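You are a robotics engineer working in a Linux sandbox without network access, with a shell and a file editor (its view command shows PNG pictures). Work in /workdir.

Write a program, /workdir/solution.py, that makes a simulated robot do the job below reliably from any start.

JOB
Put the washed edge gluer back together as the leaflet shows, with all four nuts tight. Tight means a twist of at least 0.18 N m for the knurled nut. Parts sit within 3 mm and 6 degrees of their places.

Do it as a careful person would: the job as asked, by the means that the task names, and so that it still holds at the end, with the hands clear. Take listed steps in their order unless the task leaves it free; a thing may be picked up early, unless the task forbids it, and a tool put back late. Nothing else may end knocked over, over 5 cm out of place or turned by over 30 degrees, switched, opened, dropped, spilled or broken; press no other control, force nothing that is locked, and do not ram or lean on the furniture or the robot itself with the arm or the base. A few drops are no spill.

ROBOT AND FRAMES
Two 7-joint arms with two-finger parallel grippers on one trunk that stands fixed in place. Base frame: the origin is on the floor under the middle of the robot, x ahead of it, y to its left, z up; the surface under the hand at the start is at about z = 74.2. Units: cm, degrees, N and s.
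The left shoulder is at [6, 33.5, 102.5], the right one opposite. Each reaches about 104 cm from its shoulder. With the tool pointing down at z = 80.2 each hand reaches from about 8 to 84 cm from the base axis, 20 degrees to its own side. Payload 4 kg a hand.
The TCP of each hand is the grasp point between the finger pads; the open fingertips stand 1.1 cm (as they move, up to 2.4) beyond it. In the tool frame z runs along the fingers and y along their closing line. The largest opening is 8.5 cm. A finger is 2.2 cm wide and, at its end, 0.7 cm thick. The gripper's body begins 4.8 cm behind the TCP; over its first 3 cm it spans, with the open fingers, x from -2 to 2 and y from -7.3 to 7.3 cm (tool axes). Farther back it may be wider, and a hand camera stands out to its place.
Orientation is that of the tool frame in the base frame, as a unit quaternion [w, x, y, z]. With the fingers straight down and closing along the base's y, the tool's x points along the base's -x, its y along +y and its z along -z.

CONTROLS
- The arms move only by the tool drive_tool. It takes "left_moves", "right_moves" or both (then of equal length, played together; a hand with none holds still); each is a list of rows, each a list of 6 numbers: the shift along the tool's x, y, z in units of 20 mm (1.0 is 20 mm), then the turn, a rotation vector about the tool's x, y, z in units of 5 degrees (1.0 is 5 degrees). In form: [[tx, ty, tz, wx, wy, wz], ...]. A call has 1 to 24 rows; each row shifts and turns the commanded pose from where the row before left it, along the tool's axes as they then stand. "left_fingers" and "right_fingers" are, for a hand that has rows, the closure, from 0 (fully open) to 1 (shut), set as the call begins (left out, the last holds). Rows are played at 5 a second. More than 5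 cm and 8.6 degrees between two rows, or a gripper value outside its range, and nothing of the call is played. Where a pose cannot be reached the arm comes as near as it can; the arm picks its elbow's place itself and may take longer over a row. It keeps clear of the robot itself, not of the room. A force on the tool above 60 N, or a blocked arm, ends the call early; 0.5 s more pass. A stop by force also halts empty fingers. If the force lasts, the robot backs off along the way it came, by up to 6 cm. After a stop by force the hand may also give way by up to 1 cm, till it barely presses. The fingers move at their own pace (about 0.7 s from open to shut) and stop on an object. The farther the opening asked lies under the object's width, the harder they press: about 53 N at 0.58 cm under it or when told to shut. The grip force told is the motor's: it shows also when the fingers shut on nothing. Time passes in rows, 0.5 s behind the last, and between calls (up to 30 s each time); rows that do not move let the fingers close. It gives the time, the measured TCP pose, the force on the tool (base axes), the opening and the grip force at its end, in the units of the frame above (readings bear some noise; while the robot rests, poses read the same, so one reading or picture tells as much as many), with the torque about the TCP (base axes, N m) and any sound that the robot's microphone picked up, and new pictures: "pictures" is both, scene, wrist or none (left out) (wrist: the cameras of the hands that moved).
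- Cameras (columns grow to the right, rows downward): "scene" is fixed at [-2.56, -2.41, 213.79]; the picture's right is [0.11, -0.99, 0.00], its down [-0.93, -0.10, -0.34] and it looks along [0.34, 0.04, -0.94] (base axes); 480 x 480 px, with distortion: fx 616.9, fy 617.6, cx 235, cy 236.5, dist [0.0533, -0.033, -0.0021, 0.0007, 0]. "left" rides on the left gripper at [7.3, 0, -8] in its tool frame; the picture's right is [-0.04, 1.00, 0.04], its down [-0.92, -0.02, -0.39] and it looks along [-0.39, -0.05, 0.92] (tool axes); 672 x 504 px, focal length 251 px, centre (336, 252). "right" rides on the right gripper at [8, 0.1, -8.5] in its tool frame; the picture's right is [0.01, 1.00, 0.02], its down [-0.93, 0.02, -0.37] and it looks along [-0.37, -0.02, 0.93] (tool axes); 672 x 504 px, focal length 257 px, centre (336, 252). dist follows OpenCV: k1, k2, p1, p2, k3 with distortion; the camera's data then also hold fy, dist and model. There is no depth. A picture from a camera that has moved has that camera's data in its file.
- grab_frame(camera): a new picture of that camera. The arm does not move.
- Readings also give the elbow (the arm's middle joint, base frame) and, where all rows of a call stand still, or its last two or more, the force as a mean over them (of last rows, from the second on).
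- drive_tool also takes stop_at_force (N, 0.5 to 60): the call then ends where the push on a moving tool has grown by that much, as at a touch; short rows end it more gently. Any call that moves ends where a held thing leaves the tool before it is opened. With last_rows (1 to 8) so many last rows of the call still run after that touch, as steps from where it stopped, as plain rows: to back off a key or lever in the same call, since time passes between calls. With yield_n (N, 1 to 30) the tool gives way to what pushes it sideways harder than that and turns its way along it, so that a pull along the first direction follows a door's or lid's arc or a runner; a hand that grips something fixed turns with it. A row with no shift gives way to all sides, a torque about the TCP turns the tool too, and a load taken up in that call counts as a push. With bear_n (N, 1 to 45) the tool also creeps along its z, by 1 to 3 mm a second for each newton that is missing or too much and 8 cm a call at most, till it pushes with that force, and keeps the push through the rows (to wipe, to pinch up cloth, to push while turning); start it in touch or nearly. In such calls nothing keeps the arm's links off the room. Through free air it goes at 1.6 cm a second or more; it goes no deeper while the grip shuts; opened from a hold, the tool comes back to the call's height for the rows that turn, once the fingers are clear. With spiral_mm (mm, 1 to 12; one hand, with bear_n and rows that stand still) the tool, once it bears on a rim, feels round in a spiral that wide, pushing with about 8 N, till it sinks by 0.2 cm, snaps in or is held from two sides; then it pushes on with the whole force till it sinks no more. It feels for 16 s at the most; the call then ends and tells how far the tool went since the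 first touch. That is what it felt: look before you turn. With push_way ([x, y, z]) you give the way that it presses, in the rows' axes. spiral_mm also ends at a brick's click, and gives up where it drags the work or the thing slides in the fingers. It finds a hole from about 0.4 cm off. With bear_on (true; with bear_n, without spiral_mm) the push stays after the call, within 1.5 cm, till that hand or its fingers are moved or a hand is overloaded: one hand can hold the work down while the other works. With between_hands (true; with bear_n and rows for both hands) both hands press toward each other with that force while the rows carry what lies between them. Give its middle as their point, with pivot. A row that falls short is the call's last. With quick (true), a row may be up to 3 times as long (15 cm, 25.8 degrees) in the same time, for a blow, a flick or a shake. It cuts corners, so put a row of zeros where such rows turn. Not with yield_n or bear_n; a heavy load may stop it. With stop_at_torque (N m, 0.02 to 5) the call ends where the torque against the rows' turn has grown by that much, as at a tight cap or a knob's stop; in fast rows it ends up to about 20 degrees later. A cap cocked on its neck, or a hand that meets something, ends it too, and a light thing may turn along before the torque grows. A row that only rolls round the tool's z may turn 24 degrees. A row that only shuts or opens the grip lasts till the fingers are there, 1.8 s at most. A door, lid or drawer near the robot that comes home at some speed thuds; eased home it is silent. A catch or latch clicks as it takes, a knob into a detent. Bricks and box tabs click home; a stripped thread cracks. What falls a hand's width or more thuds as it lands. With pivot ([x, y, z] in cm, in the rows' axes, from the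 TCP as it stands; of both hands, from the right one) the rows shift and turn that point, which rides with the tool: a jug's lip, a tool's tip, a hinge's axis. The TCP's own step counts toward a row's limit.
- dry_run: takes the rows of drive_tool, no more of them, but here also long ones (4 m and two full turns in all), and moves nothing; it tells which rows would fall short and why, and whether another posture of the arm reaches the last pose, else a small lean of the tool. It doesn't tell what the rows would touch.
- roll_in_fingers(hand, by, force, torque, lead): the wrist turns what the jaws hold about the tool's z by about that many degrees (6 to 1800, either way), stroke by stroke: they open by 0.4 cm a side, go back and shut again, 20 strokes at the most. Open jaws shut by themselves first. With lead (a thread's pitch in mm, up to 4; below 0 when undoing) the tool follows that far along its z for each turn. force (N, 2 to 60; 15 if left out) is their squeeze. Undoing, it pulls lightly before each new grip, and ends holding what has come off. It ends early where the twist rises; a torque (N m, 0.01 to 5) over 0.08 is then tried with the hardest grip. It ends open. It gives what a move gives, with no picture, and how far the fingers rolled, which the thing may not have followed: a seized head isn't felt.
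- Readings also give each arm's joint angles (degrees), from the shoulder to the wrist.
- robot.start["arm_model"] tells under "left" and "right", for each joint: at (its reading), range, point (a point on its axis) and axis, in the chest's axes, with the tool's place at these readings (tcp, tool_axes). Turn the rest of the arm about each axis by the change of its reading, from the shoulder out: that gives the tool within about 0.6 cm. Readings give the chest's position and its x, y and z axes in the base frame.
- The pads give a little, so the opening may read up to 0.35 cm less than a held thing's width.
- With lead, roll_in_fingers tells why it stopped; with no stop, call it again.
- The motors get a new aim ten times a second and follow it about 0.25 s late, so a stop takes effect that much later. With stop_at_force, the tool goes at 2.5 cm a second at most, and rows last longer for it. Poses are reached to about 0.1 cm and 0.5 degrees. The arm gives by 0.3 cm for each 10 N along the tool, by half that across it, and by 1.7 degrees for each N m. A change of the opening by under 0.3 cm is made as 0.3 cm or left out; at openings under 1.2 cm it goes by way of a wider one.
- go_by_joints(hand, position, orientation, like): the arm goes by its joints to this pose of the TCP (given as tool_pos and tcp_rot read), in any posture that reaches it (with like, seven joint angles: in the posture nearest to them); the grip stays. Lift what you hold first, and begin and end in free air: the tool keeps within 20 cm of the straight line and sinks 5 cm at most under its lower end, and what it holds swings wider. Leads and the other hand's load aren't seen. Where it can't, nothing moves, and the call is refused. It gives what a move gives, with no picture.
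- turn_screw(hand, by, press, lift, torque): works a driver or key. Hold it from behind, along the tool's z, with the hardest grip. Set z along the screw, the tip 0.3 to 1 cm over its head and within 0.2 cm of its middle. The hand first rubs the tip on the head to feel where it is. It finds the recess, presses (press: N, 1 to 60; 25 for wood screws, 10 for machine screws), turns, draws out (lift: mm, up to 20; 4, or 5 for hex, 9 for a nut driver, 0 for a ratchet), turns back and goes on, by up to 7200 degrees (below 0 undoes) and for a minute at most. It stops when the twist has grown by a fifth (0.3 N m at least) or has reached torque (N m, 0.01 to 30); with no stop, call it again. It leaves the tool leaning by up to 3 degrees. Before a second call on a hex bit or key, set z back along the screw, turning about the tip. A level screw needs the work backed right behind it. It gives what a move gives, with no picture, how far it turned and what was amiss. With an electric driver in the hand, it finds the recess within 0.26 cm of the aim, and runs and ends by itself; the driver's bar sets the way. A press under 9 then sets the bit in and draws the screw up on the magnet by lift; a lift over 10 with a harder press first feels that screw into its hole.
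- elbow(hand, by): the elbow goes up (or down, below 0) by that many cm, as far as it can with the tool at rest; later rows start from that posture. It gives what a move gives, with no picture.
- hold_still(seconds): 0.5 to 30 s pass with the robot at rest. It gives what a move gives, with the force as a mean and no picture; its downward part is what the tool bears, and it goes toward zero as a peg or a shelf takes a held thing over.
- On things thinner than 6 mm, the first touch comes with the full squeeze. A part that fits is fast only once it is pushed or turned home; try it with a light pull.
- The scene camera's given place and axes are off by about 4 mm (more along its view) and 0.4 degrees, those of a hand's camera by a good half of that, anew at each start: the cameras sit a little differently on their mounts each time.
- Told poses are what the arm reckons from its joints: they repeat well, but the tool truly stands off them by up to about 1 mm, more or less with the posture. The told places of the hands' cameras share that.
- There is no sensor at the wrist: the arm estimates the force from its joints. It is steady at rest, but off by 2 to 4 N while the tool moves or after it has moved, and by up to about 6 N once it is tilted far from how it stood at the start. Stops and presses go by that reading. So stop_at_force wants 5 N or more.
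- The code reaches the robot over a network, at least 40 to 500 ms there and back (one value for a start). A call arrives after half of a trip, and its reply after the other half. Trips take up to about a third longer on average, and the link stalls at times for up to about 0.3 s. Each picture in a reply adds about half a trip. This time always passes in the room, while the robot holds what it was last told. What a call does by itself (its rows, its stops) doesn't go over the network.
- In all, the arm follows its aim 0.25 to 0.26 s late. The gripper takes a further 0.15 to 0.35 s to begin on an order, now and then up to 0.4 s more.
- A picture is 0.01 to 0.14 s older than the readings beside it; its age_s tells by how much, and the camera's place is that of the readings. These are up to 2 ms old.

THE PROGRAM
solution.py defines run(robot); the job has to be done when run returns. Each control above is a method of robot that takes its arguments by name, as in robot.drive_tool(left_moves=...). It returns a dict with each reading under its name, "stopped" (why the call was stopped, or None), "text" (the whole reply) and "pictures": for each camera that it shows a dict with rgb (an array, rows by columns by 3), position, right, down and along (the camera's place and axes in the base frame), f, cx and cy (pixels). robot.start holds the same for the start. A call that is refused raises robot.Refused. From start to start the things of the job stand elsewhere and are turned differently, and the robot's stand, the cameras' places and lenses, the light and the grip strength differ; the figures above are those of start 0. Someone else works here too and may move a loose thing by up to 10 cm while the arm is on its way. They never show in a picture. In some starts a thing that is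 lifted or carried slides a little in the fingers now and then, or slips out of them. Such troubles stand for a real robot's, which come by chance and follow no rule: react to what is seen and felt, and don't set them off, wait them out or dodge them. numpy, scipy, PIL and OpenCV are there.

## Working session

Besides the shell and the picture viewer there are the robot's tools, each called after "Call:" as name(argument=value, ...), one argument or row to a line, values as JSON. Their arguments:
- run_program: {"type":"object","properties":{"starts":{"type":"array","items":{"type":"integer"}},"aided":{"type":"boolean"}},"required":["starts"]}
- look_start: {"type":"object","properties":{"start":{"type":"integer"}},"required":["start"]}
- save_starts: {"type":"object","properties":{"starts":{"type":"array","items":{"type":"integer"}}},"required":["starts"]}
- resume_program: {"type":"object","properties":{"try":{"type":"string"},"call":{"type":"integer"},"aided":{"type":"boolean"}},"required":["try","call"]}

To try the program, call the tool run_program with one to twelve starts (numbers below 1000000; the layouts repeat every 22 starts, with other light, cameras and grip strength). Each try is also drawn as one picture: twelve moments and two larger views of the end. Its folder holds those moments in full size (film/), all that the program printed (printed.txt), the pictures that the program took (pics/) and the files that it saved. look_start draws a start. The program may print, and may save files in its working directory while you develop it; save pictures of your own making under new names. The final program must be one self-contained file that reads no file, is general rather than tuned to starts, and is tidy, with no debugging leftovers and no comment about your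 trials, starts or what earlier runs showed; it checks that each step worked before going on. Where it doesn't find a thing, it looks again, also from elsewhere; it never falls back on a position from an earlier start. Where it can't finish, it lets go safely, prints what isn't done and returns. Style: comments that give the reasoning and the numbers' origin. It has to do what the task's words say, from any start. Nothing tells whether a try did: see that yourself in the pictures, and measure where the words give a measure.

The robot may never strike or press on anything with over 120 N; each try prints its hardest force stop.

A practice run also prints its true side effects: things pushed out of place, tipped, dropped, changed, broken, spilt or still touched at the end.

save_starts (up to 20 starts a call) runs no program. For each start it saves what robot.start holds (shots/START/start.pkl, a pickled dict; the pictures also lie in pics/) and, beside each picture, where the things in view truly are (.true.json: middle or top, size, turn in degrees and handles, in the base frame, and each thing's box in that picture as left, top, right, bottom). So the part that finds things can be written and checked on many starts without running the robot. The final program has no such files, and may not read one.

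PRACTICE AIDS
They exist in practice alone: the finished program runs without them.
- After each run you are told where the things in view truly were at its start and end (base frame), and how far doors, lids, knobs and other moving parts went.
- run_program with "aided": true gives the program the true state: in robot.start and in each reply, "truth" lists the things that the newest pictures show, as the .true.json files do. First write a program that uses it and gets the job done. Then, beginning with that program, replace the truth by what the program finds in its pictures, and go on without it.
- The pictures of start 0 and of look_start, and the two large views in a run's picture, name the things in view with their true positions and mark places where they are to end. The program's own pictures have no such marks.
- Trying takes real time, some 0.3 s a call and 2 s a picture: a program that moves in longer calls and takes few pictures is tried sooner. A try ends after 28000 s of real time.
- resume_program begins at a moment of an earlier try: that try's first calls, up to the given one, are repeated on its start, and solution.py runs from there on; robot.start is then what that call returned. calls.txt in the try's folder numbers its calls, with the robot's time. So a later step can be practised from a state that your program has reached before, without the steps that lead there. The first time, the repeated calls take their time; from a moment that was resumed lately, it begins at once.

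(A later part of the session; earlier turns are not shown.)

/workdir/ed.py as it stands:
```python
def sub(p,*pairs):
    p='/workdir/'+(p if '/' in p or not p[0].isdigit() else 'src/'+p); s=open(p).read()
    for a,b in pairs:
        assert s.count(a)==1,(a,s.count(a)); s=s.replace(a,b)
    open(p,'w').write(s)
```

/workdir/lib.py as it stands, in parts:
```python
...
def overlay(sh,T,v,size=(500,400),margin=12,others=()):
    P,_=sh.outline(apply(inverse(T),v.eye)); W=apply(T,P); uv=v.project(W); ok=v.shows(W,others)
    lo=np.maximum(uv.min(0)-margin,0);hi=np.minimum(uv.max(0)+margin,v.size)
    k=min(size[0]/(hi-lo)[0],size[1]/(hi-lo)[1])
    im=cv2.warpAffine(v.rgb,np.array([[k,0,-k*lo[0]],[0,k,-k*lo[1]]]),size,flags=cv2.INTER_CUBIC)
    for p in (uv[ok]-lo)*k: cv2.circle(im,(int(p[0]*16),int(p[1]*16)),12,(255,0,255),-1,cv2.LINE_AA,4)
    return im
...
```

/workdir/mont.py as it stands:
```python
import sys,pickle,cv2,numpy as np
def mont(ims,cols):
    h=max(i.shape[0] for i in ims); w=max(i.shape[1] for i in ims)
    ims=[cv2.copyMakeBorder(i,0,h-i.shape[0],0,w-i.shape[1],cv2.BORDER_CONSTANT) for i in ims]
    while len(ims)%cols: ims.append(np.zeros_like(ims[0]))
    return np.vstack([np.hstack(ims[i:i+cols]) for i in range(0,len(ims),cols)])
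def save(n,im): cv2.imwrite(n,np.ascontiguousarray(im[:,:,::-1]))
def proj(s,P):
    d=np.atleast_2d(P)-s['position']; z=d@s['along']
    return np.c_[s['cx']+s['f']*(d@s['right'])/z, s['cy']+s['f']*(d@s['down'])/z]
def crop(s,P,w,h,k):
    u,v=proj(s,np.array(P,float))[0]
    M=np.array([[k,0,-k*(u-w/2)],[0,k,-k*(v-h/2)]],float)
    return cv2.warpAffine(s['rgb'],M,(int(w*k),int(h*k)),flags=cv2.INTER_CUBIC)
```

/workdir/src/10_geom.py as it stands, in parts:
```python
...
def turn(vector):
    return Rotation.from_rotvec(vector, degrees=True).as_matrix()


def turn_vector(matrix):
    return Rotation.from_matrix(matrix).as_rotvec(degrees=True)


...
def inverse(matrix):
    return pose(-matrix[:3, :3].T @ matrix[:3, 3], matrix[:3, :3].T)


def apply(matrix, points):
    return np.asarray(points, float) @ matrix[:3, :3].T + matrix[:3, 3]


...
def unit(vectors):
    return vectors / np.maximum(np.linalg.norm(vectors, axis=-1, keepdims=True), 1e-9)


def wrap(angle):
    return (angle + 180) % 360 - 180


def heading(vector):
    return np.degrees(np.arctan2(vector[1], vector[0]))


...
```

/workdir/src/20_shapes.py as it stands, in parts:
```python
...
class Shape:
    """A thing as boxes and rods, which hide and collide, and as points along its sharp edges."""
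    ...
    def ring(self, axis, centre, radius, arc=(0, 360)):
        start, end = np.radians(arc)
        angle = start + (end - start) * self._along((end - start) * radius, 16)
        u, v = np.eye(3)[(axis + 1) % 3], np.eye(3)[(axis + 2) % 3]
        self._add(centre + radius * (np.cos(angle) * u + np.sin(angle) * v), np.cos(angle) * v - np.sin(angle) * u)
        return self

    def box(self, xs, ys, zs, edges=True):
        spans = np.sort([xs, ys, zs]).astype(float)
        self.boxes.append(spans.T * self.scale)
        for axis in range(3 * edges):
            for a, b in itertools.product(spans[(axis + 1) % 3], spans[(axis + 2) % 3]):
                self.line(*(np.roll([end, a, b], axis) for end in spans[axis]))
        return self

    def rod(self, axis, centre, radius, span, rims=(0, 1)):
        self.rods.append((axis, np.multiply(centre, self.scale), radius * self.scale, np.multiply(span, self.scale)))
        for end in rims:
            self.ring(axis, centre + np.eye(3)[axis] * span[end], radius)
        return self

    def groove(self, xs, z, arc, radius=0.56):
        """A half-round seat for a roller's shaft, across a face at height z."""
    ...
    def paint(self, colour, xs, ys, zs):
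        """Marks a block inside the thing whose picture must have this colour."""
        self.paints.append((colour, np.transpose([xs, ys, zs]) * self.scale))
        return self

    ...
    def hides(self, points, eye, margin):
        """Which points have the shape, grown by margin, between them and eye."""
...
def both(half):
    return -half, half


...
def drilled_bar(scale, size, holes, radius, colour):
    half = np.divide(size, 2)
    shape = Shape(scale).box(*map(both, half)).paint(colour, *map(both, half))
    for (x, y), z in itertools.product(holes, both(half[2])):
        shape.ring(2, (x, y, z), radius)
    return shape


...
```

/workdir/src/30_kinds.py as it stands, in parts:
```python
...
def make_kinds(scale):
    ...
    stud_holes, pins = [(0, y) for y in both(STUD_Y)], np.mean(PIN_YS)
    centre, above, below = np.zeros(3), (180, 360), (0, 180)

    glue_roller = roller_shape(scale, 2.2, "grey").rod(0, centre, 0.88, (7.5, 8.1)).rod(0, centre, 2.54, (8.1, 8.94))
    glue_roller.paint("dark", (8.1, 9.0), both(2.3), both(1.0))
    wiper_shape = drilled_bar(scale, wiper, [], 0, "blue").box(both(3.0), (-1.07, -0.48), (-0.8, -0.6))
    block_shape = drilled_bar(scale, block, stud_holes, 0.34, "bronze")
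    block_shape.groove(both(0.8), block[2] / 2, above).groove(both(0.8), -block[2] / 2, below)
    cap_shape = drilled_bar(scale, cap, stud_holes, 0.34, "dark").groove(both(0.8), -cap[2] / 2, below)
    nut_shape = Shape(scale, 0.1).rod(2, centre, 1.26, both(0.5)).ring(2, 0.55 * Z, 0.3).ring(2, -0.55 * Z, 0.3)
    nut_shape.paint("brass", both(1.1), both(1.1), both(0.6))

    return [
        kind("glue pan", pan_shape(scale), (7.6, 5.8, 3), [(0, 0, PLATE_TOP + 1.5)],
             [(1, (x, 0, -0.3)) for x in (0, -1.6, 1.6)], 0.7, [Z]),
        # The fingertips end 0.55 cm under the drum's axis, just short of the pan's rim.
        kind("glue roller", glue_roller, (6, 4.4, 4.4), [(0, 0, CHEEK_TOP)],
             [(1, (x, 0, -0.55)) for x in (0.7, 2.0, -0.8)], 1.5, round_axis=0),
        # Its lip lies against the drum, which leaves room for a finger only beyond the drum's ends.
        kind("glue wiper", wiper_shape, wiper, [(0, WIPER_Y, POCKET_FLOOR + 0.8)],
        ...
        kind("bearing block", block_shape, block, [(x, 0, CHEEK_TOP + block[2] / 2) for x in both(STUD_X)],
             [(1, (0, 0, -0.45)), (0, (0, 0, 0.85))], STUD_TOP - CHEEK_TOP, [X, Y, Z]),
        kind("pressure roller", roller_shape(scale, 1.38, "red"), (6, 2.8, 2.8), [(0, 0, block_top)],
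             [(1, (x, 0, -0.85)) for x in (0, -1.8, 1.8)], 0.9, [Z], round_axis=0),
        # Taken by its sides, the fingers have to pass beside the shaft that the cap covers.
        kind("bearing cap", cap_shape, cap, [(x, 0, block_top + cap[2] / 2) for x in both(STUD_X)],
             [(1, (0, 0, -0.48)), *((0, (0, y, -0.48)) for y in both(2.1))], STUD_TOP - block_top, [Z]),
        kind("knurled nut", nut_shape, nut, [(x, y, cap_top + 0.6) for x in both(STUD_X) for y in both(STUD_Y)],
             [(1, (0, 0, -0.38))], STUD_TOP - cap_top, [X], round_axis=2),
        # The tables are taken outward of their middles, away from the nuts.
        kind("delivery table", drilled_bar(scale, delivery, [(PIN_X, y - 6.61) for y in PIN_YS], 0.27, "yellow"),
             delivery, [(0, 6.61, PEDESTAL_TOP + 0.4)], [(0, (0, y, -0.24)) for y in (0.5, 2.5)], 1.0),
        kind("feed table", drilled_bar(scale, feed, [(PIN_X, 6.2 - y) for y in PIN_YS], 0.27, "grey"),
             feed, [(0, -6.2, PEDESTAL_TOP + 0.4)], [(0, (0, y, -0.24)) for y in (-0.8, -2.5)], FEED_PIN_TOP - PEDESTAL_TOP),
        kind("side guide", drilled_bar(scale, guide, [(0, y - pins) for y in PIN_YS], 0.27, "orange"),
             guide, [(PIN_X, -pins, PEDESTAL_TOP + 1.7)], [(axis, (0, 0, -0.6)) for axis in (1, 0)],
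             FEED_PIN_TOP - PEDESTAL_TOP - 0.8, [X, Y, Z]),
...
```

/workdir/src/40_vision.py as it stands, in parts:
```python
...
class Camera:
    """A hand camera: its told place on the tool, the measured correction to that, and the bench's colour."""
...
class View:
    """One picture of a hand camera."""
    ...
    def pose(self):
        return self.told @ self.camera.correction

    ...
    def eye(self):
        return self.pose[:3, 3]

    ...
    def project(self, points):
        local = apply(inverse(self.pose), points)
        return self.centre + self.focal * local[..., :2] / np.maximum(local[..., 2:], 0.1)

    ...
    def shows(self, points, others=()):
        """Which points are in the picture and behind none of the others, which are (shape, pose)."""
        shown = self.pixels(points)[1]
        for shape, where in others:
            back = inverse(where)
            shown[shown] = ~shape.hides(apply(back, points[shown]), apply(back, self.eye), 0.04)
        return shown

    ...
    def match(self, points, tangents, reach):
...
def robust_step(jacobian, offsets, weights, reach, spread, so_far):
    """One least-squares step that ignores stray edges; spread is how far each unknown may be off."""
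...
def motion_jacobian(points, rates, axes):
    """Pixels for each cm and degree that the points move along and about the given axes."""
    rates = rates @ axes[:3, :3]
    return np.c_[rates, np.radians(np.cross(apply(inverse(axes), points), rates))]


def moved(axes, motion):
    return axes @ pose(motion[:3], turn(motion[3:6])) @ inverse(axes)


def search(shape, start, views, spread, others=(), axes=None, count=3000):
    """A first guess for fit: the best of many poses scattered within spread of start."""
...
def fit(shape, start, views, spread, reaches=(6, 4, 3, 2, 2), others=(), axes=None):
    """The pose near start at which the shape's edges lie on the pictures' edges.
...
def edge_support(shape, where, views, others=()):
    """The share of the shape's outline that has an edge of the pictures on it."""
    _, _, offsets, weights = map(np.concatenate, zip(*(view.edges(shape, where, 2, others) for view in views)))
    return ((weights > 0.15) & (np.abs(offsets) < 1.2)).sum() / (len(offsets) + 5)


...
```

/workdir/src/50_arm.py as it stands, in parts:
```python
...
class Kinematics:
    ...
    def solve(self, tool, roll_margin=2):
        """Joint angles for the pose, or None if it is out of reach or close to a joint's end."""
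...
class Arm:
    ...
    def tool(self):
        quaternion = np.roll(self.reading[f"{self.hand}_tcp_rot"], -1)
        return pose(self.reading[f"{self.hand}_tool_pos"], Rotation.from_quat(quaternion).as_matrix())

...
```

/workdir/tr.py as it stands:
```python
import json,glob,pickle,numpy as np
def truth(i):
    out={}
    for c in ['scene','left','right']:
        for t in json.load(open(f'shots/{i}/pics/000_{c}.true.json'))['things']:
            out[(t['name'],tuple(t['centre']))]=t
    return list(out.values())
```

View /workdir/runs/014_start6/film.png

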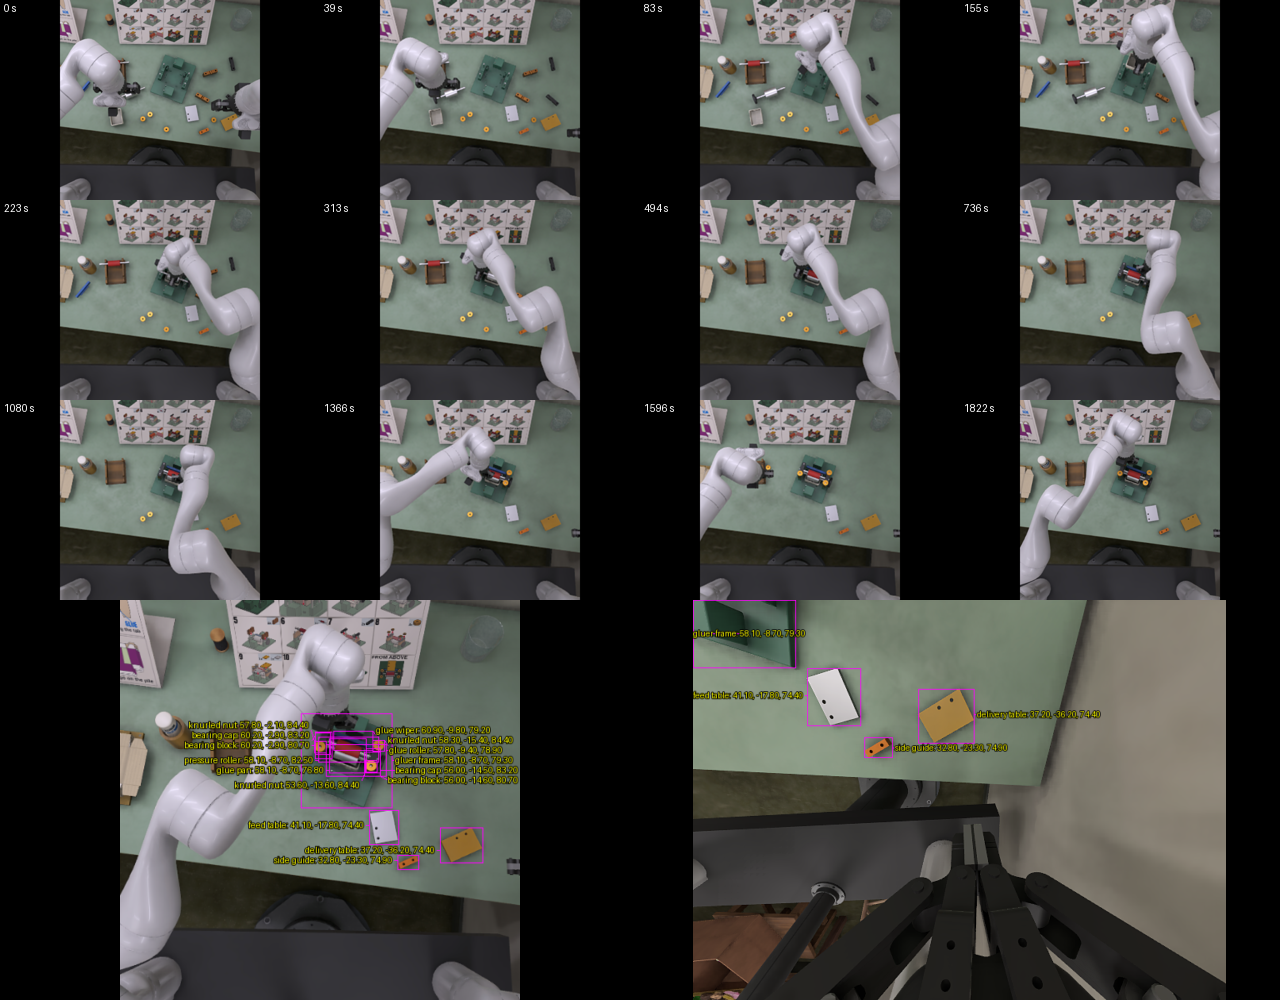

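```bash
cd /workdir && cat lib.py | head -60; python - <<'E'
import pickle
f=open('runs/014_start6/views.pkl','rb')
v=pickle.load(f); print(v['truth'][:3])
E
ls runs/014_start6/pics | head -5; du -sh runs/014_start6
```

```text
import glob,pickle,time,sys
from mont import mont,save
for _f in sorted(glob.glob('/workdir/src/[1-8]*.py')): exec(compile(open(_f).read(),_f,'exec'))
from tr import truth
np.set_printoptions(suppress=True,linewidth=200)
SC=np.array([1.017,1.013,1.022,0.992,1.024,0.989,1.026,1.017,0.979,1.009,1.001,1.043,1.052,0.981,0.976,0.985,0.994,1.031,1.014,1.006,0.985,1.006])*.947
def overlay(sh,T,v,size=(500,400),margin=12,others=()):
    P,_=sh.outline(apply(inverse(T),v.eye)); W=apply(T,P); uv=v.project(W); ok=v.shows(W,others)
    lo=np.maximum(uv.min(0)-margin,0);hi=np.minimum(uv.max(0)+margin,v.size)
    k=min(size[0]/(hi-lo)[0],size[1]/(hi-lo)[1])
    im=cv2.warpAffine(v.rgb,np.array([[k,0,-k*lo[0]],[0,k,-k*lo[1]]]),size,flags=cv2.INTER_CUBIC)
    for p in (uv[ok]-lo)*k: cv2.circle(im,(int(p[0]*16),int(p[1]*16)),12,(255,0,255),-1,cv2.LINE_AA,4)
    return im
def load8(i):
    S=pickle.load(open(f'runs/008_start{i}/shots.pkl','rb')); st=pickle.load(open(f'shots/{i}/start.pkl','rb'))
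    C={h:Camera(st['pictures'][h],pose(st[h+'_tool_pos'],Rotation.from_quat(np.roll(st[h+'_tcp_rot'],-1)).as_matrix())) for h in ('left','right')}
    V={h:[View(s,C[h],s['width']) for s in S if s['cam']==h] for h in C}
    for h in C: C[h].bench=bench_colour(V[h][:6],74)
    return C,V
[{'name': 'gluer frame', 'centre': [58.1, -8.7, 79.3], 'size': [16.5, 20.4, 10.5], 'yaw': -110.0, 'tilt': 0, 'foot_top_z': [74.0, 84.5]}, {'name': 'glue pan', 'centre': [38.7, 18.3, 75.4], 'size': [7.4, 5.6, 2.9], 'yaw': -168.0, 'tilt': 0, 'foot_top_z': [74.0, 76.9]}, {'name': 'glue roller', 'centre': [50.1, 12.4, 76.2], 'size': [16.0, 5.1, 5.1], 'yaw': 113.0, 'tilt': 6, 'foot_top_z': [73.2, 79.3]}]
000_left.json
000_left.png
000_right.json
000_right.png
000_scene.json
59M	runs/014_start6
```

```bash
cd /workdir && ls runs/014_start6/pics | tail -4; cat >> lib.py <<'E'
import re,json
def log(*a,**k): pass
def versus(*a): return ''
class Run:
    def __init__(s,name):
        s.dir='/workdir/runs/'+name; s.meta={}
        with open(s.dir+'/views.pkl','rb') as f:
            while 1:
                try: m=pickle.load(f); s.meta[m['index']]=m
                except EOFError: break
        s.shots,s.st=pickle.load(open(s.dir+'/end.pkl','rb'))
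        s.cams={}
        for h,d in zip(('left','right'),s.st['cams']):
            c=Camera.__new__(Camera); c.__dict__=d; s.cams[h]=c
        s.scale=s.st['scale']; s.kinds={k.name:k for k in make_kinds(s.scale)}
        s.log=open(s.dir+'/log.txt').read().splitlines()
        s.files={}
        for j in sorted(glob.glob(s.dir+'/pics/*.json')):
            if 'scene' not in j: s.files[j]=np.array(json.load(open(j))['position'])
        order=[f for f in s.files if '/000_' not in f]
        s.file=dict(zip(s.meta,order)) if len(order)==len(s.meta) else None
    def view(s,i):
        m=s.meta[i]; T=m['told']
        f=s.file[i] if s.file else min(s.files,key=lambda j:np.linalg.norm(s.files[j]-T[:3,3]))
        pic=dict(rgb=cv2.imread(f[:-4]+'png')[:,:,::-1].copy(),position=T[:3,3],right=T[:3,0],down=T[:3,1],along=T[:3,2],f=m['f'],cx=m['c'][0],cy=m['c'][1])
        v=View(pic,s.cams[m['hand']],m['width']); v.truth=m['truth']; v.index=i
        return v
E
cat > a1.py <<'E'
from lib import *
for st in (0,1,2,3,5,6,9,10,11,12):
    R=Run('014_start%d'%st); name=None; ref=None
    print('==',st,round(R.scale,3),R.file is not None,end=' ')
    nut=[t['size'] for m in R.meta.values() for t in m['truth'] if t['name']=='knurled nut'][0]; print(nut)
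    for l in R.log:
        m=re.match(r'c(\d+) \d+s take (.*) (left|right) moved',l)
        if m: name=m[2]; ref=None
        m=re.match(r'c(\d+) \d+s  held (\w+) (\[.*?\])',l)
        if m:
            me=R.meta[int(m[1])]; tool=me['told']@inverse(R.cams[me['hand']].mount)
            ts=[t for t in me['truth'] if t['name']==name]
            if not ts: print(' none',name); continue
            t=min(ts,key=lambda t:np.linalg.norm(t['centre']-tool[:3,3]))
            p=apply(inverse(tool),t['centre']); yaw=wrap(t['yaw']-heading(tool[:3,0]))
            if ref is None: ref=(p,yaw,t['tilt']); continue
            d=p-ref[0]
            if np.linalg.norm(d)>.16 or m[2]=='SLID' or abs(t['tilt']-ref[2])>2 and 'roller' not in name: print('  c'+m[1],name,m[2],m[3],'true',d.round(2),round(wrap(yaw-ref[1])),ref[2],t['tilt'])
E
python a1.py
```

```text
464_left.json
464_left.png
469_left.json
469_left.png
== 0 0.962 True [2.5, 2.5, 1.2]
  c189 bearing cap SLID [-0.26 -0.02 0.38] true [ 0.01  0.01 -0.02] 0 0 0
  c334 knurled nut SLID [-0.12 0.04 0.19] true [-0.01 -0.02 -0.02] 0 0 0
== 1 0.957 True [2.5, 2.5, 1.2]
  c77 glue roller SLID [0.01 0.04 -0.26] true [ 0.02 -0.   -0.13] 0 0 5
  c128 glue wiper kept [0.02 -0.06 0.06] true [ 0.01 -0.01 -0.01] 0 5 1
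  c214 bearing cap SLID [-0.31 0.01 0.46] true [ 0.04 -0.06 -0.05] 0 0 0
  c245 bearing cap SLID [-0.34 0.01 0.43] true [-0.03 -0.04 -0.05] 0 0 0
== 2 0.966 True [2.5, 2.5, 1.2]
  c189 bearing cap SLID [-0.33 0.05 0.36] true [ 0.01 -0.07 -0.04] 0 0 0
  c210 bearing cap SLID [-0.21 0.02 0.38] true [-0.08 -0.09 -0.06] 0 0 0
== 3 0.937 True [2.4, 2.4, 1.1]
  c181 bearing cap SLID [-0.24 -0.01 0.27] true [-0.    0.07  0.01] 0 0 0
  c203 bearing cap SLID [-0.36 0.04 0.33] true [-0.01 -0.09  0.06] -1 0 0
  c288 knurled nut SLID [-0.14 0.03 0.19] true [-0.05 -0.01  0.02] 0 0 0
  c316 knurled nut SLID [-0.16 0.06 0.26] true [-0.03  0.05 -0.04] 0 0 0
  c400 knurled nut SLID [-0.15 0.00 0.29] true [ 0.04 -0.02 -0.01] 0 0 0
  c480 knurled nut SLID [-0.15 -0.01 0.22] true [-0.05  0.04 -0.  ] 0 0 0
== 5 0.934 True [2.4, 2.4, 1.1]
== 6 0.969 True [2.5, 2.5, 1.2]
  c160 pressure roller kept [0.03 -0.05 0.03] true [-0.03 -0.05  0.25] 0 9 10
  c165 pressure roller kept [-0.04 0.02 0.09] true [-0.08 -0.    0.2 ] 1 9 10
  c275 knurled nut SLID [-0.14 -0.03 -0.09] true [ 0.02  0.02 -0.25] -2 0 0
  c335 knurled nut SLID [-0.20 -0.04 0.32] true [ 0.02 -0.02  0.08] 0 0 0
== 9 0.953 True [2.5, 2.5, 1.1]
== 10 0.947 True [2.5, 2.5, 1.1]
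  c55 glue pan kept [-0.00 0.03 0.07] true [-0.08 -0.14  0.06] 0 0 0
  c146 bearing block SLID [-0.02 -0.06 0.36] true [-0.08 -0.09  0.27] -1 0 0
  c189 bearing cap SLID [-0.27 -0.03 0.58] true [-0.01 -0.15  0.12] 1 0 1
  c210 bearing cap SLID [-0.23 -0.01 0.37] true [-0.04  0.01 -0.02] 0 0 0
== 11 0.985 True [2.6, 2.6, 1.2]
  c208 bearing cap SLID [-0.26 0.00 0.35] true [0.07 0.   0.01] 0 0 0
  c229 bearing cap SLID [-0.30 -0.04 0.34] true [-0.01  0.03  0.07] 0 0 0
  c258 knurled nut SLID [-0.23 -0.06 0.32] true [ 0.06 -0.04  0.  ] -1 0 0
  c340 knurled nut SLID [-0.18 -0.03 0.30] true [ 0.05 -0.04 -0.01] 0 0 0
  c394 knurled nut SLID [-0.17 -0.03 0.29] true [ 0.02 -0.01  0.06] 0 0 0
== 12 0.995 True [2.6, 2.6, 1.2]
```

```bash
cd /workdir && cat mont.py && cat > a2.py <<'E'
from lib import *
ims=[]
for st,i,c in ((9,67,(58,22.7,75.8)),(12,78,(58.8,21.8,77.6)),(6,366,(63.5,14,74.6)),(11,None,(66.4,25.9,75.2)),(3,None,(55.5,-35.2,75.7)),(9,76,(58,22.7,75.8))):
    R=Run('014_start%d'%st)
    if i is None:
        i=[int(l.split()[0][1:]) for l in R.log if 'found knurled' in l and 'tilt 9' in l][-1]
    v=R.view(i); p=v.project(np.array([c]))[0]; k=np.linalg.norm(v.eye-c)/10
    ims.append(cv2.warpAffine(v.rgb,np.array([[k,0,250-k*p[0]],[0,k,200-k*p[1]]]),(500,400),flags=cv2.INTER_CUBIC))
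cv2.imwrite('v/c.png',np.vstack([np.hstack(ims[:3]),np.hstack(ims[3:])])[:,:,::-1])
print([t for m in R.meta.values() for t in m['truth'] if t['name']=='roller rest'][0])
E
python a2.py
```

```text
import sys,pickle,cv2,numpy as np
def mont(ims,cols):
    h=max(i.shape[0] for i in ims); w=max(i.shape[1] for i in ims)
    ims=[cv2.copyMakeBorder(i,0,h-i.shape[0],0,w-i.shape[1],cv2.BORDER_CONSTANT) for i in ims]
    while len(ims)%cols: ims.append(np.zeros_like(ims[0]))
    return np.vstack([np.hstack(ims[i:i+cols]) for i in range(0,len(ims),cols)])
def save(n,im): cv2.imwrite(n,np.ascontiguousarray(im[:,:,::-1]))
def proj(s,P):
    d=np.atleast_2d(P)-s['position']; z=d@s['along']
    return np.c_[s['cx']+s['f']*(d@s['right'])/z, s['cy']+s['f']*(d@s['down'])/z]
def crop(s,P,w,h,k):
    u,v=proj(s,np.array(P,float))[0]
    M=np.array([[k,0,-k*(u-w/2)],[0,k,-k*(v-h/2)]],float)
    return cv2.warpAffine(s['rgb'],M,(int(w*k),int(h*k)),flags=cv2.INTER_CUBIC)Traceback (most recent call last):
  File "/workdir/a2.py", line 10, in <module>
    print([t for m in R.meta.values() for t in m['truth'] if t['name']=='roller rest'][0])
          ~~~~~~~~~~~~~~~~~~~~~~~~~~~~~~~~~~~~~~~~~~~~~~~~~~~~~~~~~~~~~~~~~~~~~~~~~~~~^^^
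IndexError: list index out of range
```

View /workdir/v/c.png

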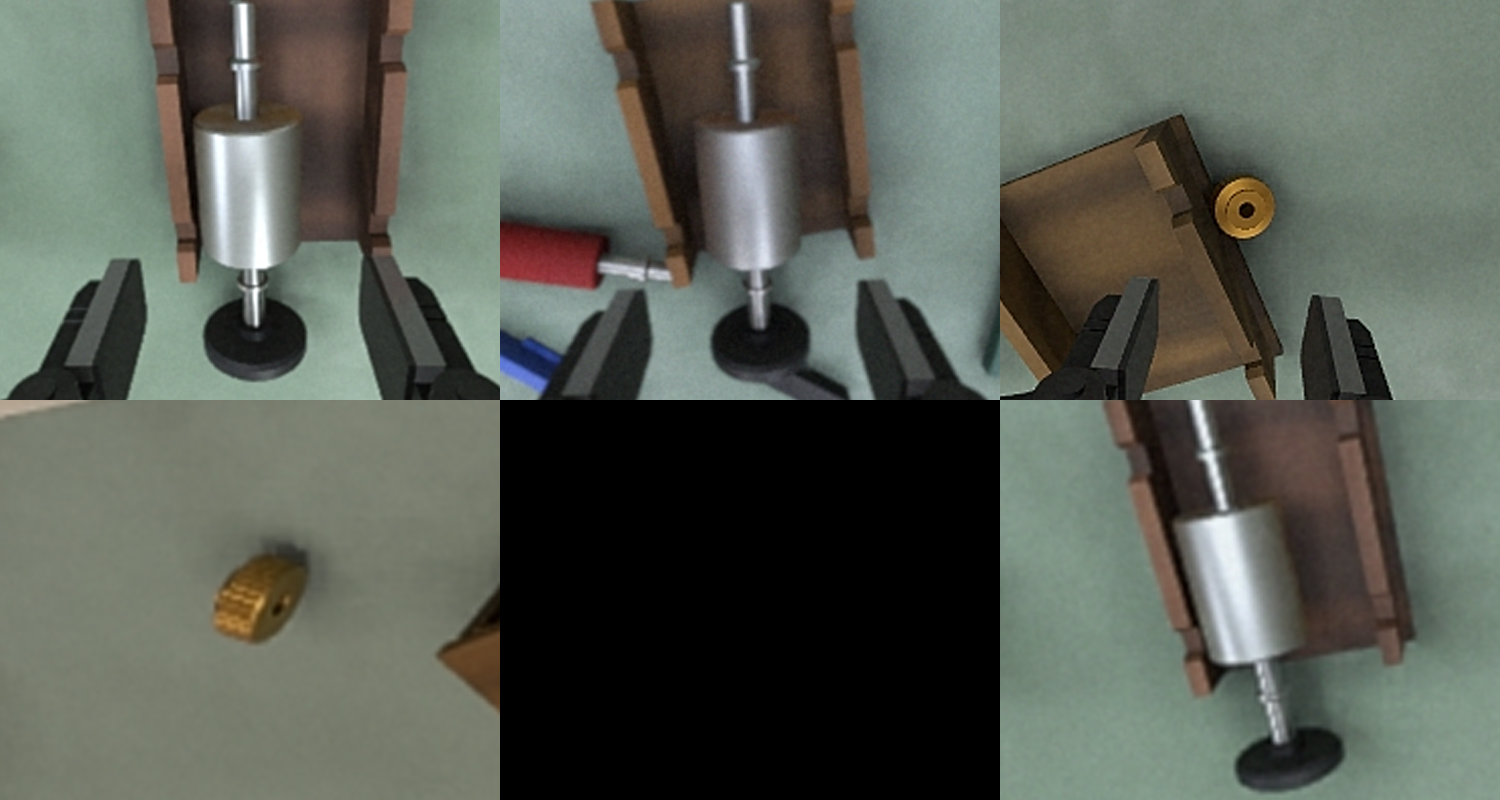

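```bash
cd /workdir && cat > a3.py <<'E'
# collect in-hand records: (run, kind, idx at grip, idx at hover, pose in tool axes from the take fit, true slide)
from lib import *
recs=[]
for st in (0,1,2,3,5,6,9,10,11,12):
    R=Run('014_start%d'%st); shots={n:T for n,_,T,_ in R.shots}
    for l in R.log:
        m=re.match(r'c(\d+) \d+s take (.*) (left|right) moved.*#(\d+)',l)
        if m: name=m[2]; ref=None; where=shots[int(m[4])]; take=int(m[1])
        m=re.match(r'c(\d+) \d+s  held (\w+) (\[.*?\])',l)
        if m:
            me=R.meta[int(m[1])]; tool=me['told']@inverse(R.cams[me['hand']].mount)
            ts=[t for t in me['truth'] if t['name']==name]
            if not ts: continue
            t=min(ts,key=lambda t:np.linalg.norm(t['centre']-tool[:3,3])); p=apply(inverse(tool),t['centre'])
            if ref is None: ref=(int(m[1]),inverse(tool)@where,p); continue
            recs.append(dict(run='014_start%d'%st,name=name,take=take,grip=ref[0],hover=int(m[1]),intool=ref[1],slide=p-ref[2]))
pickle.dump(recs,open('held.pkl','wb'))
ims=[]
for name,run in (('knurled nut','014_start11'),('bearing cap','014_start1'),('knurled nut','014_start3')):
    r=[r for r in recs if r['name']==name and r['run']==run][0]; R=Run(run); sh=R.kinds[name].shape
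    for k in ('grip','hover'):
        v=R.view(r[k]); ims.append(overlay(sh,v.tool@r['intool'],v,(500,400),8))
save('v/c.png',mont(ims[::2]+ims[1::2],3))
E
python a3.py; python - <<'E'
import json,glob
for s in range(22):
    for f in sorted(glob.glob(f'/workdir/shots/{s}/**/*scene*true.json',recursive=True)):
        d=json.load(open(f)); d=d if isinstance(d,list) else d.get('things',d)
        print(s,[(t['centre'],t['size'],t['yaw']) for t in d if t['name']=='roller rest'],end='; ')
E
```

```text
0 []; 1 []; 2 []; 3 []; 4 []; 5 []; 6 []; 7 []; 8 []; 9 []; 10 []; 11 []; 12 []; 13 []; 14 []; 15 []; 16 []; 17 []; 18 []; 19 []; 20 []; 21 []; 
```

View /workdir/v/c.png

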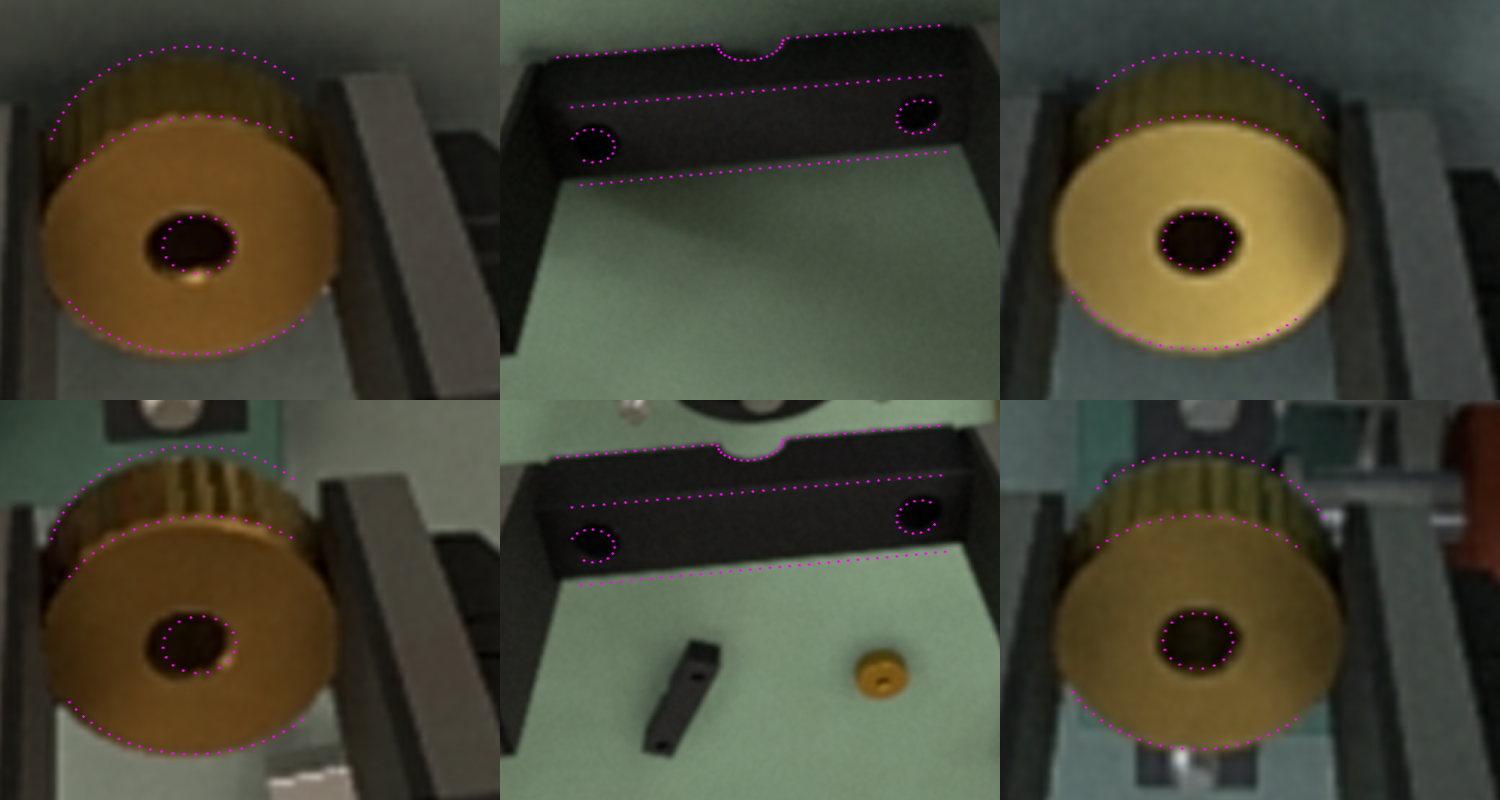

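```bash
cd /workdir && cat > a4.py <<'E'
from lib import *
import collections
R=Run('014_start6')
for i in (326,366,411): print(i,[(t['centre'],t['tilt']) for t in R.meta[min(R.meta,key=lambda k:abs(k-i))]['truth'] if 'nut' in t['name']])
c=collections.defaultdict(set); rest={}
for s in range(39):
    for f in glob.glob(f'/workdir/shots/{s}/**/*true.json',recursive=True):
        d=json.load(open(f)); d=d if isinstance(d,list) else d.get('things',d)
        for t in d:
            c[t['name']].add(t.get('tilt'))
            if t['name']=='roller rest': rest[s]=(t['centre'],t['size'],t['yaw'])
print(dict(c)); print(rest)
recs=pickle.load(open('held.pkl','rb')); runs={}
from scipy.optimize import least_squares
# nut: top rim radius r at z=.55, hole radius h, lower rim at z=lo ; pose free in x,y
out=[]
for r in recs:
    if r['name']!='knurled nut' or np.linalg.norm(r['slide'])>.15: continue
    R=runs.setdefault(r['run'],None) or Run(r['run']); runs[r['run']]=R
    v=R.view(r['hover']); T=v.tool@r['intool']; p=np.array([0,0,1.24,.36,-.35])
    def pts(p):
        a=np.radians(np.arange(0,360,6.)); c=np.c_[np.cos(a),np.sin(a),0*a]; t=np.c_[-np.sin(a),np.cos(a),0*a]
        k=np.abs(c[:,1])<.95; k2=c[:,0]>.7
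        P=np.vstack([c[k]*p[2]+[0,0,.57],c[::2]*p[3]+[0,0,.6],c[k2]*1.27+[0,0,p[4]]])*R.scale+[p[0],p[1],0]
        A=pose(T[:3,3],turn(heading(v.tool[:3,0])*Z))
        return apply(A,P),np.vstack([t[k],t[::2],t[k2]])@A[:3,:3].T
    for reach in (4,3,2,2):
        P,t=pts(p); rates,off,w=v.match(P,t,reach)
        J=np.array([((pts(p+1e-3*e)[0]-P)*rates).sum(1)/1e-3 for e in np.eye(5)]).T
        p=p+robust_step(J,off,w,reach,np.ones(5),0)
    out.append(p)
out=np.array(out); print(len(out),np.median(out,0).round(3),out.std(0).round(3))
E
python a4.py
```

```text
326 [([40.3, 2.3, 74.6], 0), ([57.8, -2.1, 84.4], 0), ([58.3, -15.4, 84.4], 0), ([53.6, -13.6, 84.4], 0)]
366 [([63.5, 14.3, 74.9], 164), ([57.8, -2.1, 84.4], 0), ([58.3, -15.4, 84.4], 0), ([53.6, -13.6, 84.4], 0)]
411 [([63.7, 13.8, 74.6], 180), ([57.8, -2.1, 84.4], 0), ([58.3, -15.4, 84.4], 0), ([53.6, -13.6, 84.4], 0)]
{'gluer frame': {0}, 'glue pan': {0}, 'glue roller': {0, 33, 2, 4, 37, 6, 5, 8, 9, 11, 13, 14, 27, 31}, 'pressure roller': {0, 6, 8, 9, 11, 80, 27}, 'bearing block': {0}, 'bearing cap': {0}, 'glue wiper': {0}, 'feed table': {0}, 'delivery table': {0}, 'side guide': {0}, 'knurled nut': {0}}
{}
29 [ 0.049 -0.007  1.249  0.36  -0.317] [0.023 0.046 0.016 0.015 0.03 ]
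```

```bash
cd /workdir
cat > a5.py <<'E'
from lib import *
R=Run('014_start6'); ids=[i for i in R.meta if 355<=i<=412]; print(ids, R.st['frame'][2,3], R.st['joints'][0]['wrist'], R.st['joints'][0]['limits'].tolist())
c=np.array([63,20.3,R.st['frame'][2,3]+2]); ims=[]
for i in (357,359,361,366,379,392):
    v=R.view(i); p=v.project(c[None])[0]; k=np.linalg.norm(v.eye-c)/10
    im=cv2.warpAffine(v.rgb,np.array([[k,0,250-k*p[0]],[0,k,250-k*p[1]]]),(500,500),flags=cv2.INTER_CUBIC)
    ims.append(np.clip(im*1.5,0,255).astype(np.uint8))
save('v/c.png',mont(ims,3))
E
python a5.py
```

```text
[357, 359, 361, 366, 371, 373, 375, 379, 384, 386, 388, 392, 397, 399, 401, 405, 409] 74.03553269172646 [ -0.012385     0.0099969  -30.94999752] [[-175.0, 175.0], [-126.0, 126.0], [-175.0, 175.0], [2.0, 145.0], [-175.0, 175.0], [-117.0, 117.0], [-175.0, 175.0]]
```

View /workdir/v/c.png

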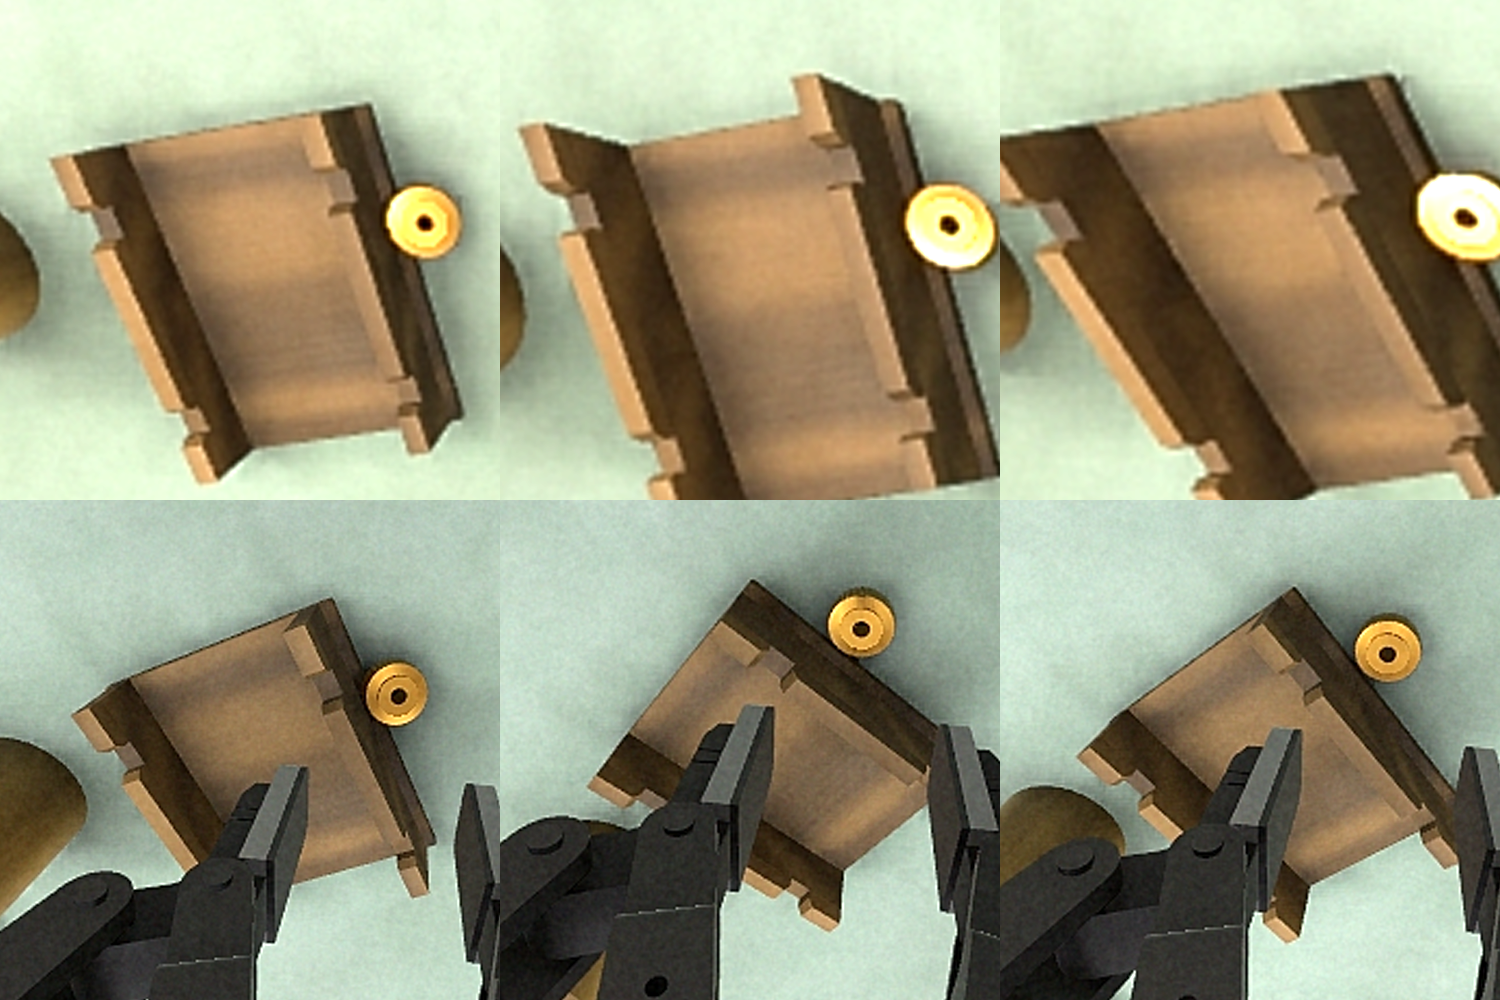

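```bash
cd /workdir && cat > a6.py <<'E'
from lib import *
R=Run('014_start6'); b=R.st['frame'][2,3]; c=np.array([63,20.3,b+2])
V=[R.view(i) for i in (357,359,361,366)]
def ray(j,u):
    v=V[j]; p=v.project(c[None])[0]; k=np.linalg.norm(v.eye-c)/10
    px=p+(np.array(u)-[500*(j%3),500*(j//3)]-250)/k
    return v.eye,unit(v.pose[:3,:3]@np.r_[(px-v.centre)/v.focal,1])
def tri(*obs):
    A=0;B=0
    for j,u in obs:
        o,d=ray(j,u); M=np.eye(3)-np.outer(d,d); A=A+M; B=B+M@o
    return np.linalg.solve(A,B)
P=[tri((0,(52,158)),(1,(519,127)),(3,(73,713))), tri((0,(322,113)),(1,(820,74)),(3,(303,621))), tri((0,(426,453)),(3,(427,892))), tri((0,(370,104)),(1,(897,100)),(3,(332,598)))]
print(np.round(np.array(P)-[0,0,b],2))
yaw=heading(P[1]-P[2]); T=pose([*((P[0]+P[2])/2)[:2],b],turn(yaw*Z)); print(apply(inverse(T),P)/R.scale)
def sh(p):
    s=Shape(R.scale,.25); s._along=lambda l,least=1:(np.arange(14)[:,None]+.5)/14
    s.box(both(p[0]),both(p[1]),(0,p[2]))
    for k in (-1,1): s.box(both(p[0]),(k*p[3],k*p[4]),(p[2],p[5]))
    return s
q=np.abs(apply(inverse(T),P))/R.scale
p=np.array([q[1,0],q[3,1],.5,q[1,1]-.8,q[1,1],q[1,2]])
for reach in (5,4,3,3,2,2):
    s=sh(p); D=[(sh(p+1e-3*e).points-s.points)/1e-3@T[:3,:3].T for e in np.eye(6)]; rows=[]
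    for v in V:
        W=apply(T,s.points); ok=~s.hides(s.points,apply(inverse(T),v.eye),-.02)&v.shows(W)
        rates,off,w=v.match(W[ok],s.tangents[ok]@T[:3,:3].T,reach)
        rows.append((np.c_[motion_jacobian(W[ok],rates,T),np.array([(d[ok]*rates).sum(1) for d in D]).T],off,w))
    st=robust_step(*map(np.concatenate,zip(*rows)),reach,np.r_[1,1,0,0,0,5,np.ones(6)],0); T=moved(T,st)@T; p+=st[6:]
print(p.round(2),T[:3,3],R.scale)
E
python a6.py
```

```text
[[66.56 25.22  3.33]
 [67.43 16.18  3.17]
 [55.44 15.1   3.42]
 [67.41 15.62  0.33]]
[[ 6.1823971   4.68291628  3.43618613]
 [ 6.23291275 -4.68291628  3.26684021]
 [-6.1823971  -4.68291628  3.52957058]
 [ 6.16395544 -5.25731993  0.34430775]]
[6.21 5.21 0.52 3.92 4.73 3.53] [60.98285469 20.14740955 74.0355327 ] 0.9691580116470037
```

```bash
cd /workdir && cp -r src src_014 && python - <<'E'
from ed import sub
sub('30_kinds.py',
('''    nut_shape = Shape(scale, 0.1).rod(2, centre, 1.26, both(0.5)).ring(2, 0.55 * Z, 0.3).ring(2, -0.55 * Z, 0.3)
    nut_shape.paint("brass", both(1.1), both(1.1), both(0.6))
''','''    nut_shape = Shape(scale, 0.1).rod(2, centre, 1.26, (-0.35, 0.54)).rod(2, centre, 0.8, (-0.58, -0.35))
    nut_shape.ring(2, 0.55 * Z, 0.36).ring(2, -0.59 * Z, 0.36).paint("brass", both(1.1), both(1.1), both(0.6))
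'''),
('''STUD_TOP - cap_top, [X], round_axis=2)''','''STUD_TOP - cap_top, round_axis=2)'''),
('''    cap_shape = drilled_bar(scale, cap, stud_holes, 0.34, "dark").groove(both(0.8), -cap[2] / 2, below)
''','''    # Black looks half a pixel thinner than it is.
    cap_shape = drilled_bar(scale, np.subtract(cap, 0.04), stud_holes, 0.34, "dark").groove(both(0.78), -0.68, below)
'''))
E
cat > a7.py <<'E'
from lib import *
import collections
recs=pickle.load(open('held.pkl','rb')); runs={}; res=collections.defaultdict(list)
A=[0.02,0.04,0.1,0.2,0.4,0.4]
for r in recs:
    R=runs.get(r['run']) or Run(r['run']); runs[r['run']]=R
    v=R.view(r['hover']); T=v.tool@r['intool']; sh=R.kinds[r['name']].shape; pads=v.tool@pose(1.5*Z); row=[]
    for sp,pr in (([0]*6,A),([0,0,1,0,0,0],A),([1.2,0,1,0,18,0],[.2,.05,.2,.3,3,.5])):
        w=fit(sh,search(sh,T,[v],sp,axes=pads),[v],pr,axes=pads); D=inverse(pads)@w@inverse(T)@pads
        row.append(np.r_[D[:3,3]-r['slide']*(abs(r['slide'][2])>.11),turn_vector(D[:3,:3])[1],edge_support(sh,w,[v])])
    res[r['name']].append(row)
for n,a in res.items():
    a=np.array(a); print(n,len(a),'kept',a[:,0].mean(0).round(2),a[:,0].std(0).round(2),'free',a[:,2].mean(0).round(2),a[:,2].std(0).round(2),'gain',(a[:,1:,4]-a[:,:1,4]).max(0).round(2))
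E
python a7.py
```

```text
glue pan 10 kept [-0.   -0.01 -0.01 -0.14  0.79] [0.02 0.02 0.05 0.21 0.07] free [-0.01 -0.01 -0.01 -0.36  0.76] [0.03 0.03 0.06 0.45 0.06] gain [0.01 0.01]
glue roller 8 kept [-0.   -0.01 -0.01 -0.09  0.64] [0.02 0.03 0.07 0.54 0.07] free [ 0.   -0.01 -0.01 -0.31  0.64] [0.05 0.03 0.08 0.76 0.06] gain [0.   0.02]
glue wiper 9 kept [-0.    0.02 -0.01  0.03  0.91] [0.01 0.05 0.05 0.1  0.01] free [-0.08  0.01  0.16  1.09  0.87] [0.13 0.05 0.27 1.83 0.05] gain [0.01 0.01]
bearing block 14 kept [-0.01 -0.    0.05 -0.44  0.94] [0.03 0.03 0.04 0.22 0.03] free [-0.08 -0.01  0.12 -0.44  0.95] [0.05 0.03 0.03 0.25 0.02] gain [0.01 0.02]
pressure roller 8 kept [ 0.02 -0.03 -0.03 -0.04  0.65] [0.03 0.03 0.09 0.23 0.08] free [ 0.03 -0.03 -0.02 -0.61  0.65] [0.07 0.03 0.1  1.24 0.08] gain [0.05 0.08]
bearing cap 19 kept [-0.    0.02  0.03 -0.14  0.9 ] [0.01 0.03 0.06 0.17 0.07] free [-0.1   0.02  0.14 -1.02  0.9 ] [0.06 0.03 0.09 1.15 0.07] gain [0.02 0.03]
knurled nut 30 kept [ 0.   -0.    0.04 -0.01  0.92] [0.01 0.04 0.03 0.09 0.04] free [ 0.04 -0.   -0.01 -0.22  0.93] [0.06 0.04 0.1  1.72 0.04] gain [0.08 0.09]
delivery table 4 kept [-0.02  0.01  0.03  0.15  0.98] [0.01 0.02 0.01 0.14 0.  ] free [-0.04  0.01  0.06  0.02  0.98] [0.03 0.02 0.01 0.12 0.  ] gain [0. 0.]
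feed table 4 kept [-0.02  0.    0.09 -0.12  0.95] [0.03 0.02 0.02 0.2  0.01] free [-0.03 -0.01  0.11 -0.39  0.96] [0.05 0.02 0.02 0.04 0.01] gain [0.01 0.02]
side guide 4 kept [-0.01  0.03  0.03 -0.12  0.92] [0.   0.01 0.01 0.03 0.03] free [-0.18  0.02  0.24  0.05  0.9 ] [0.02 0.01 0.03 0.4  0.03] gain [ 0.   -0.01]
```

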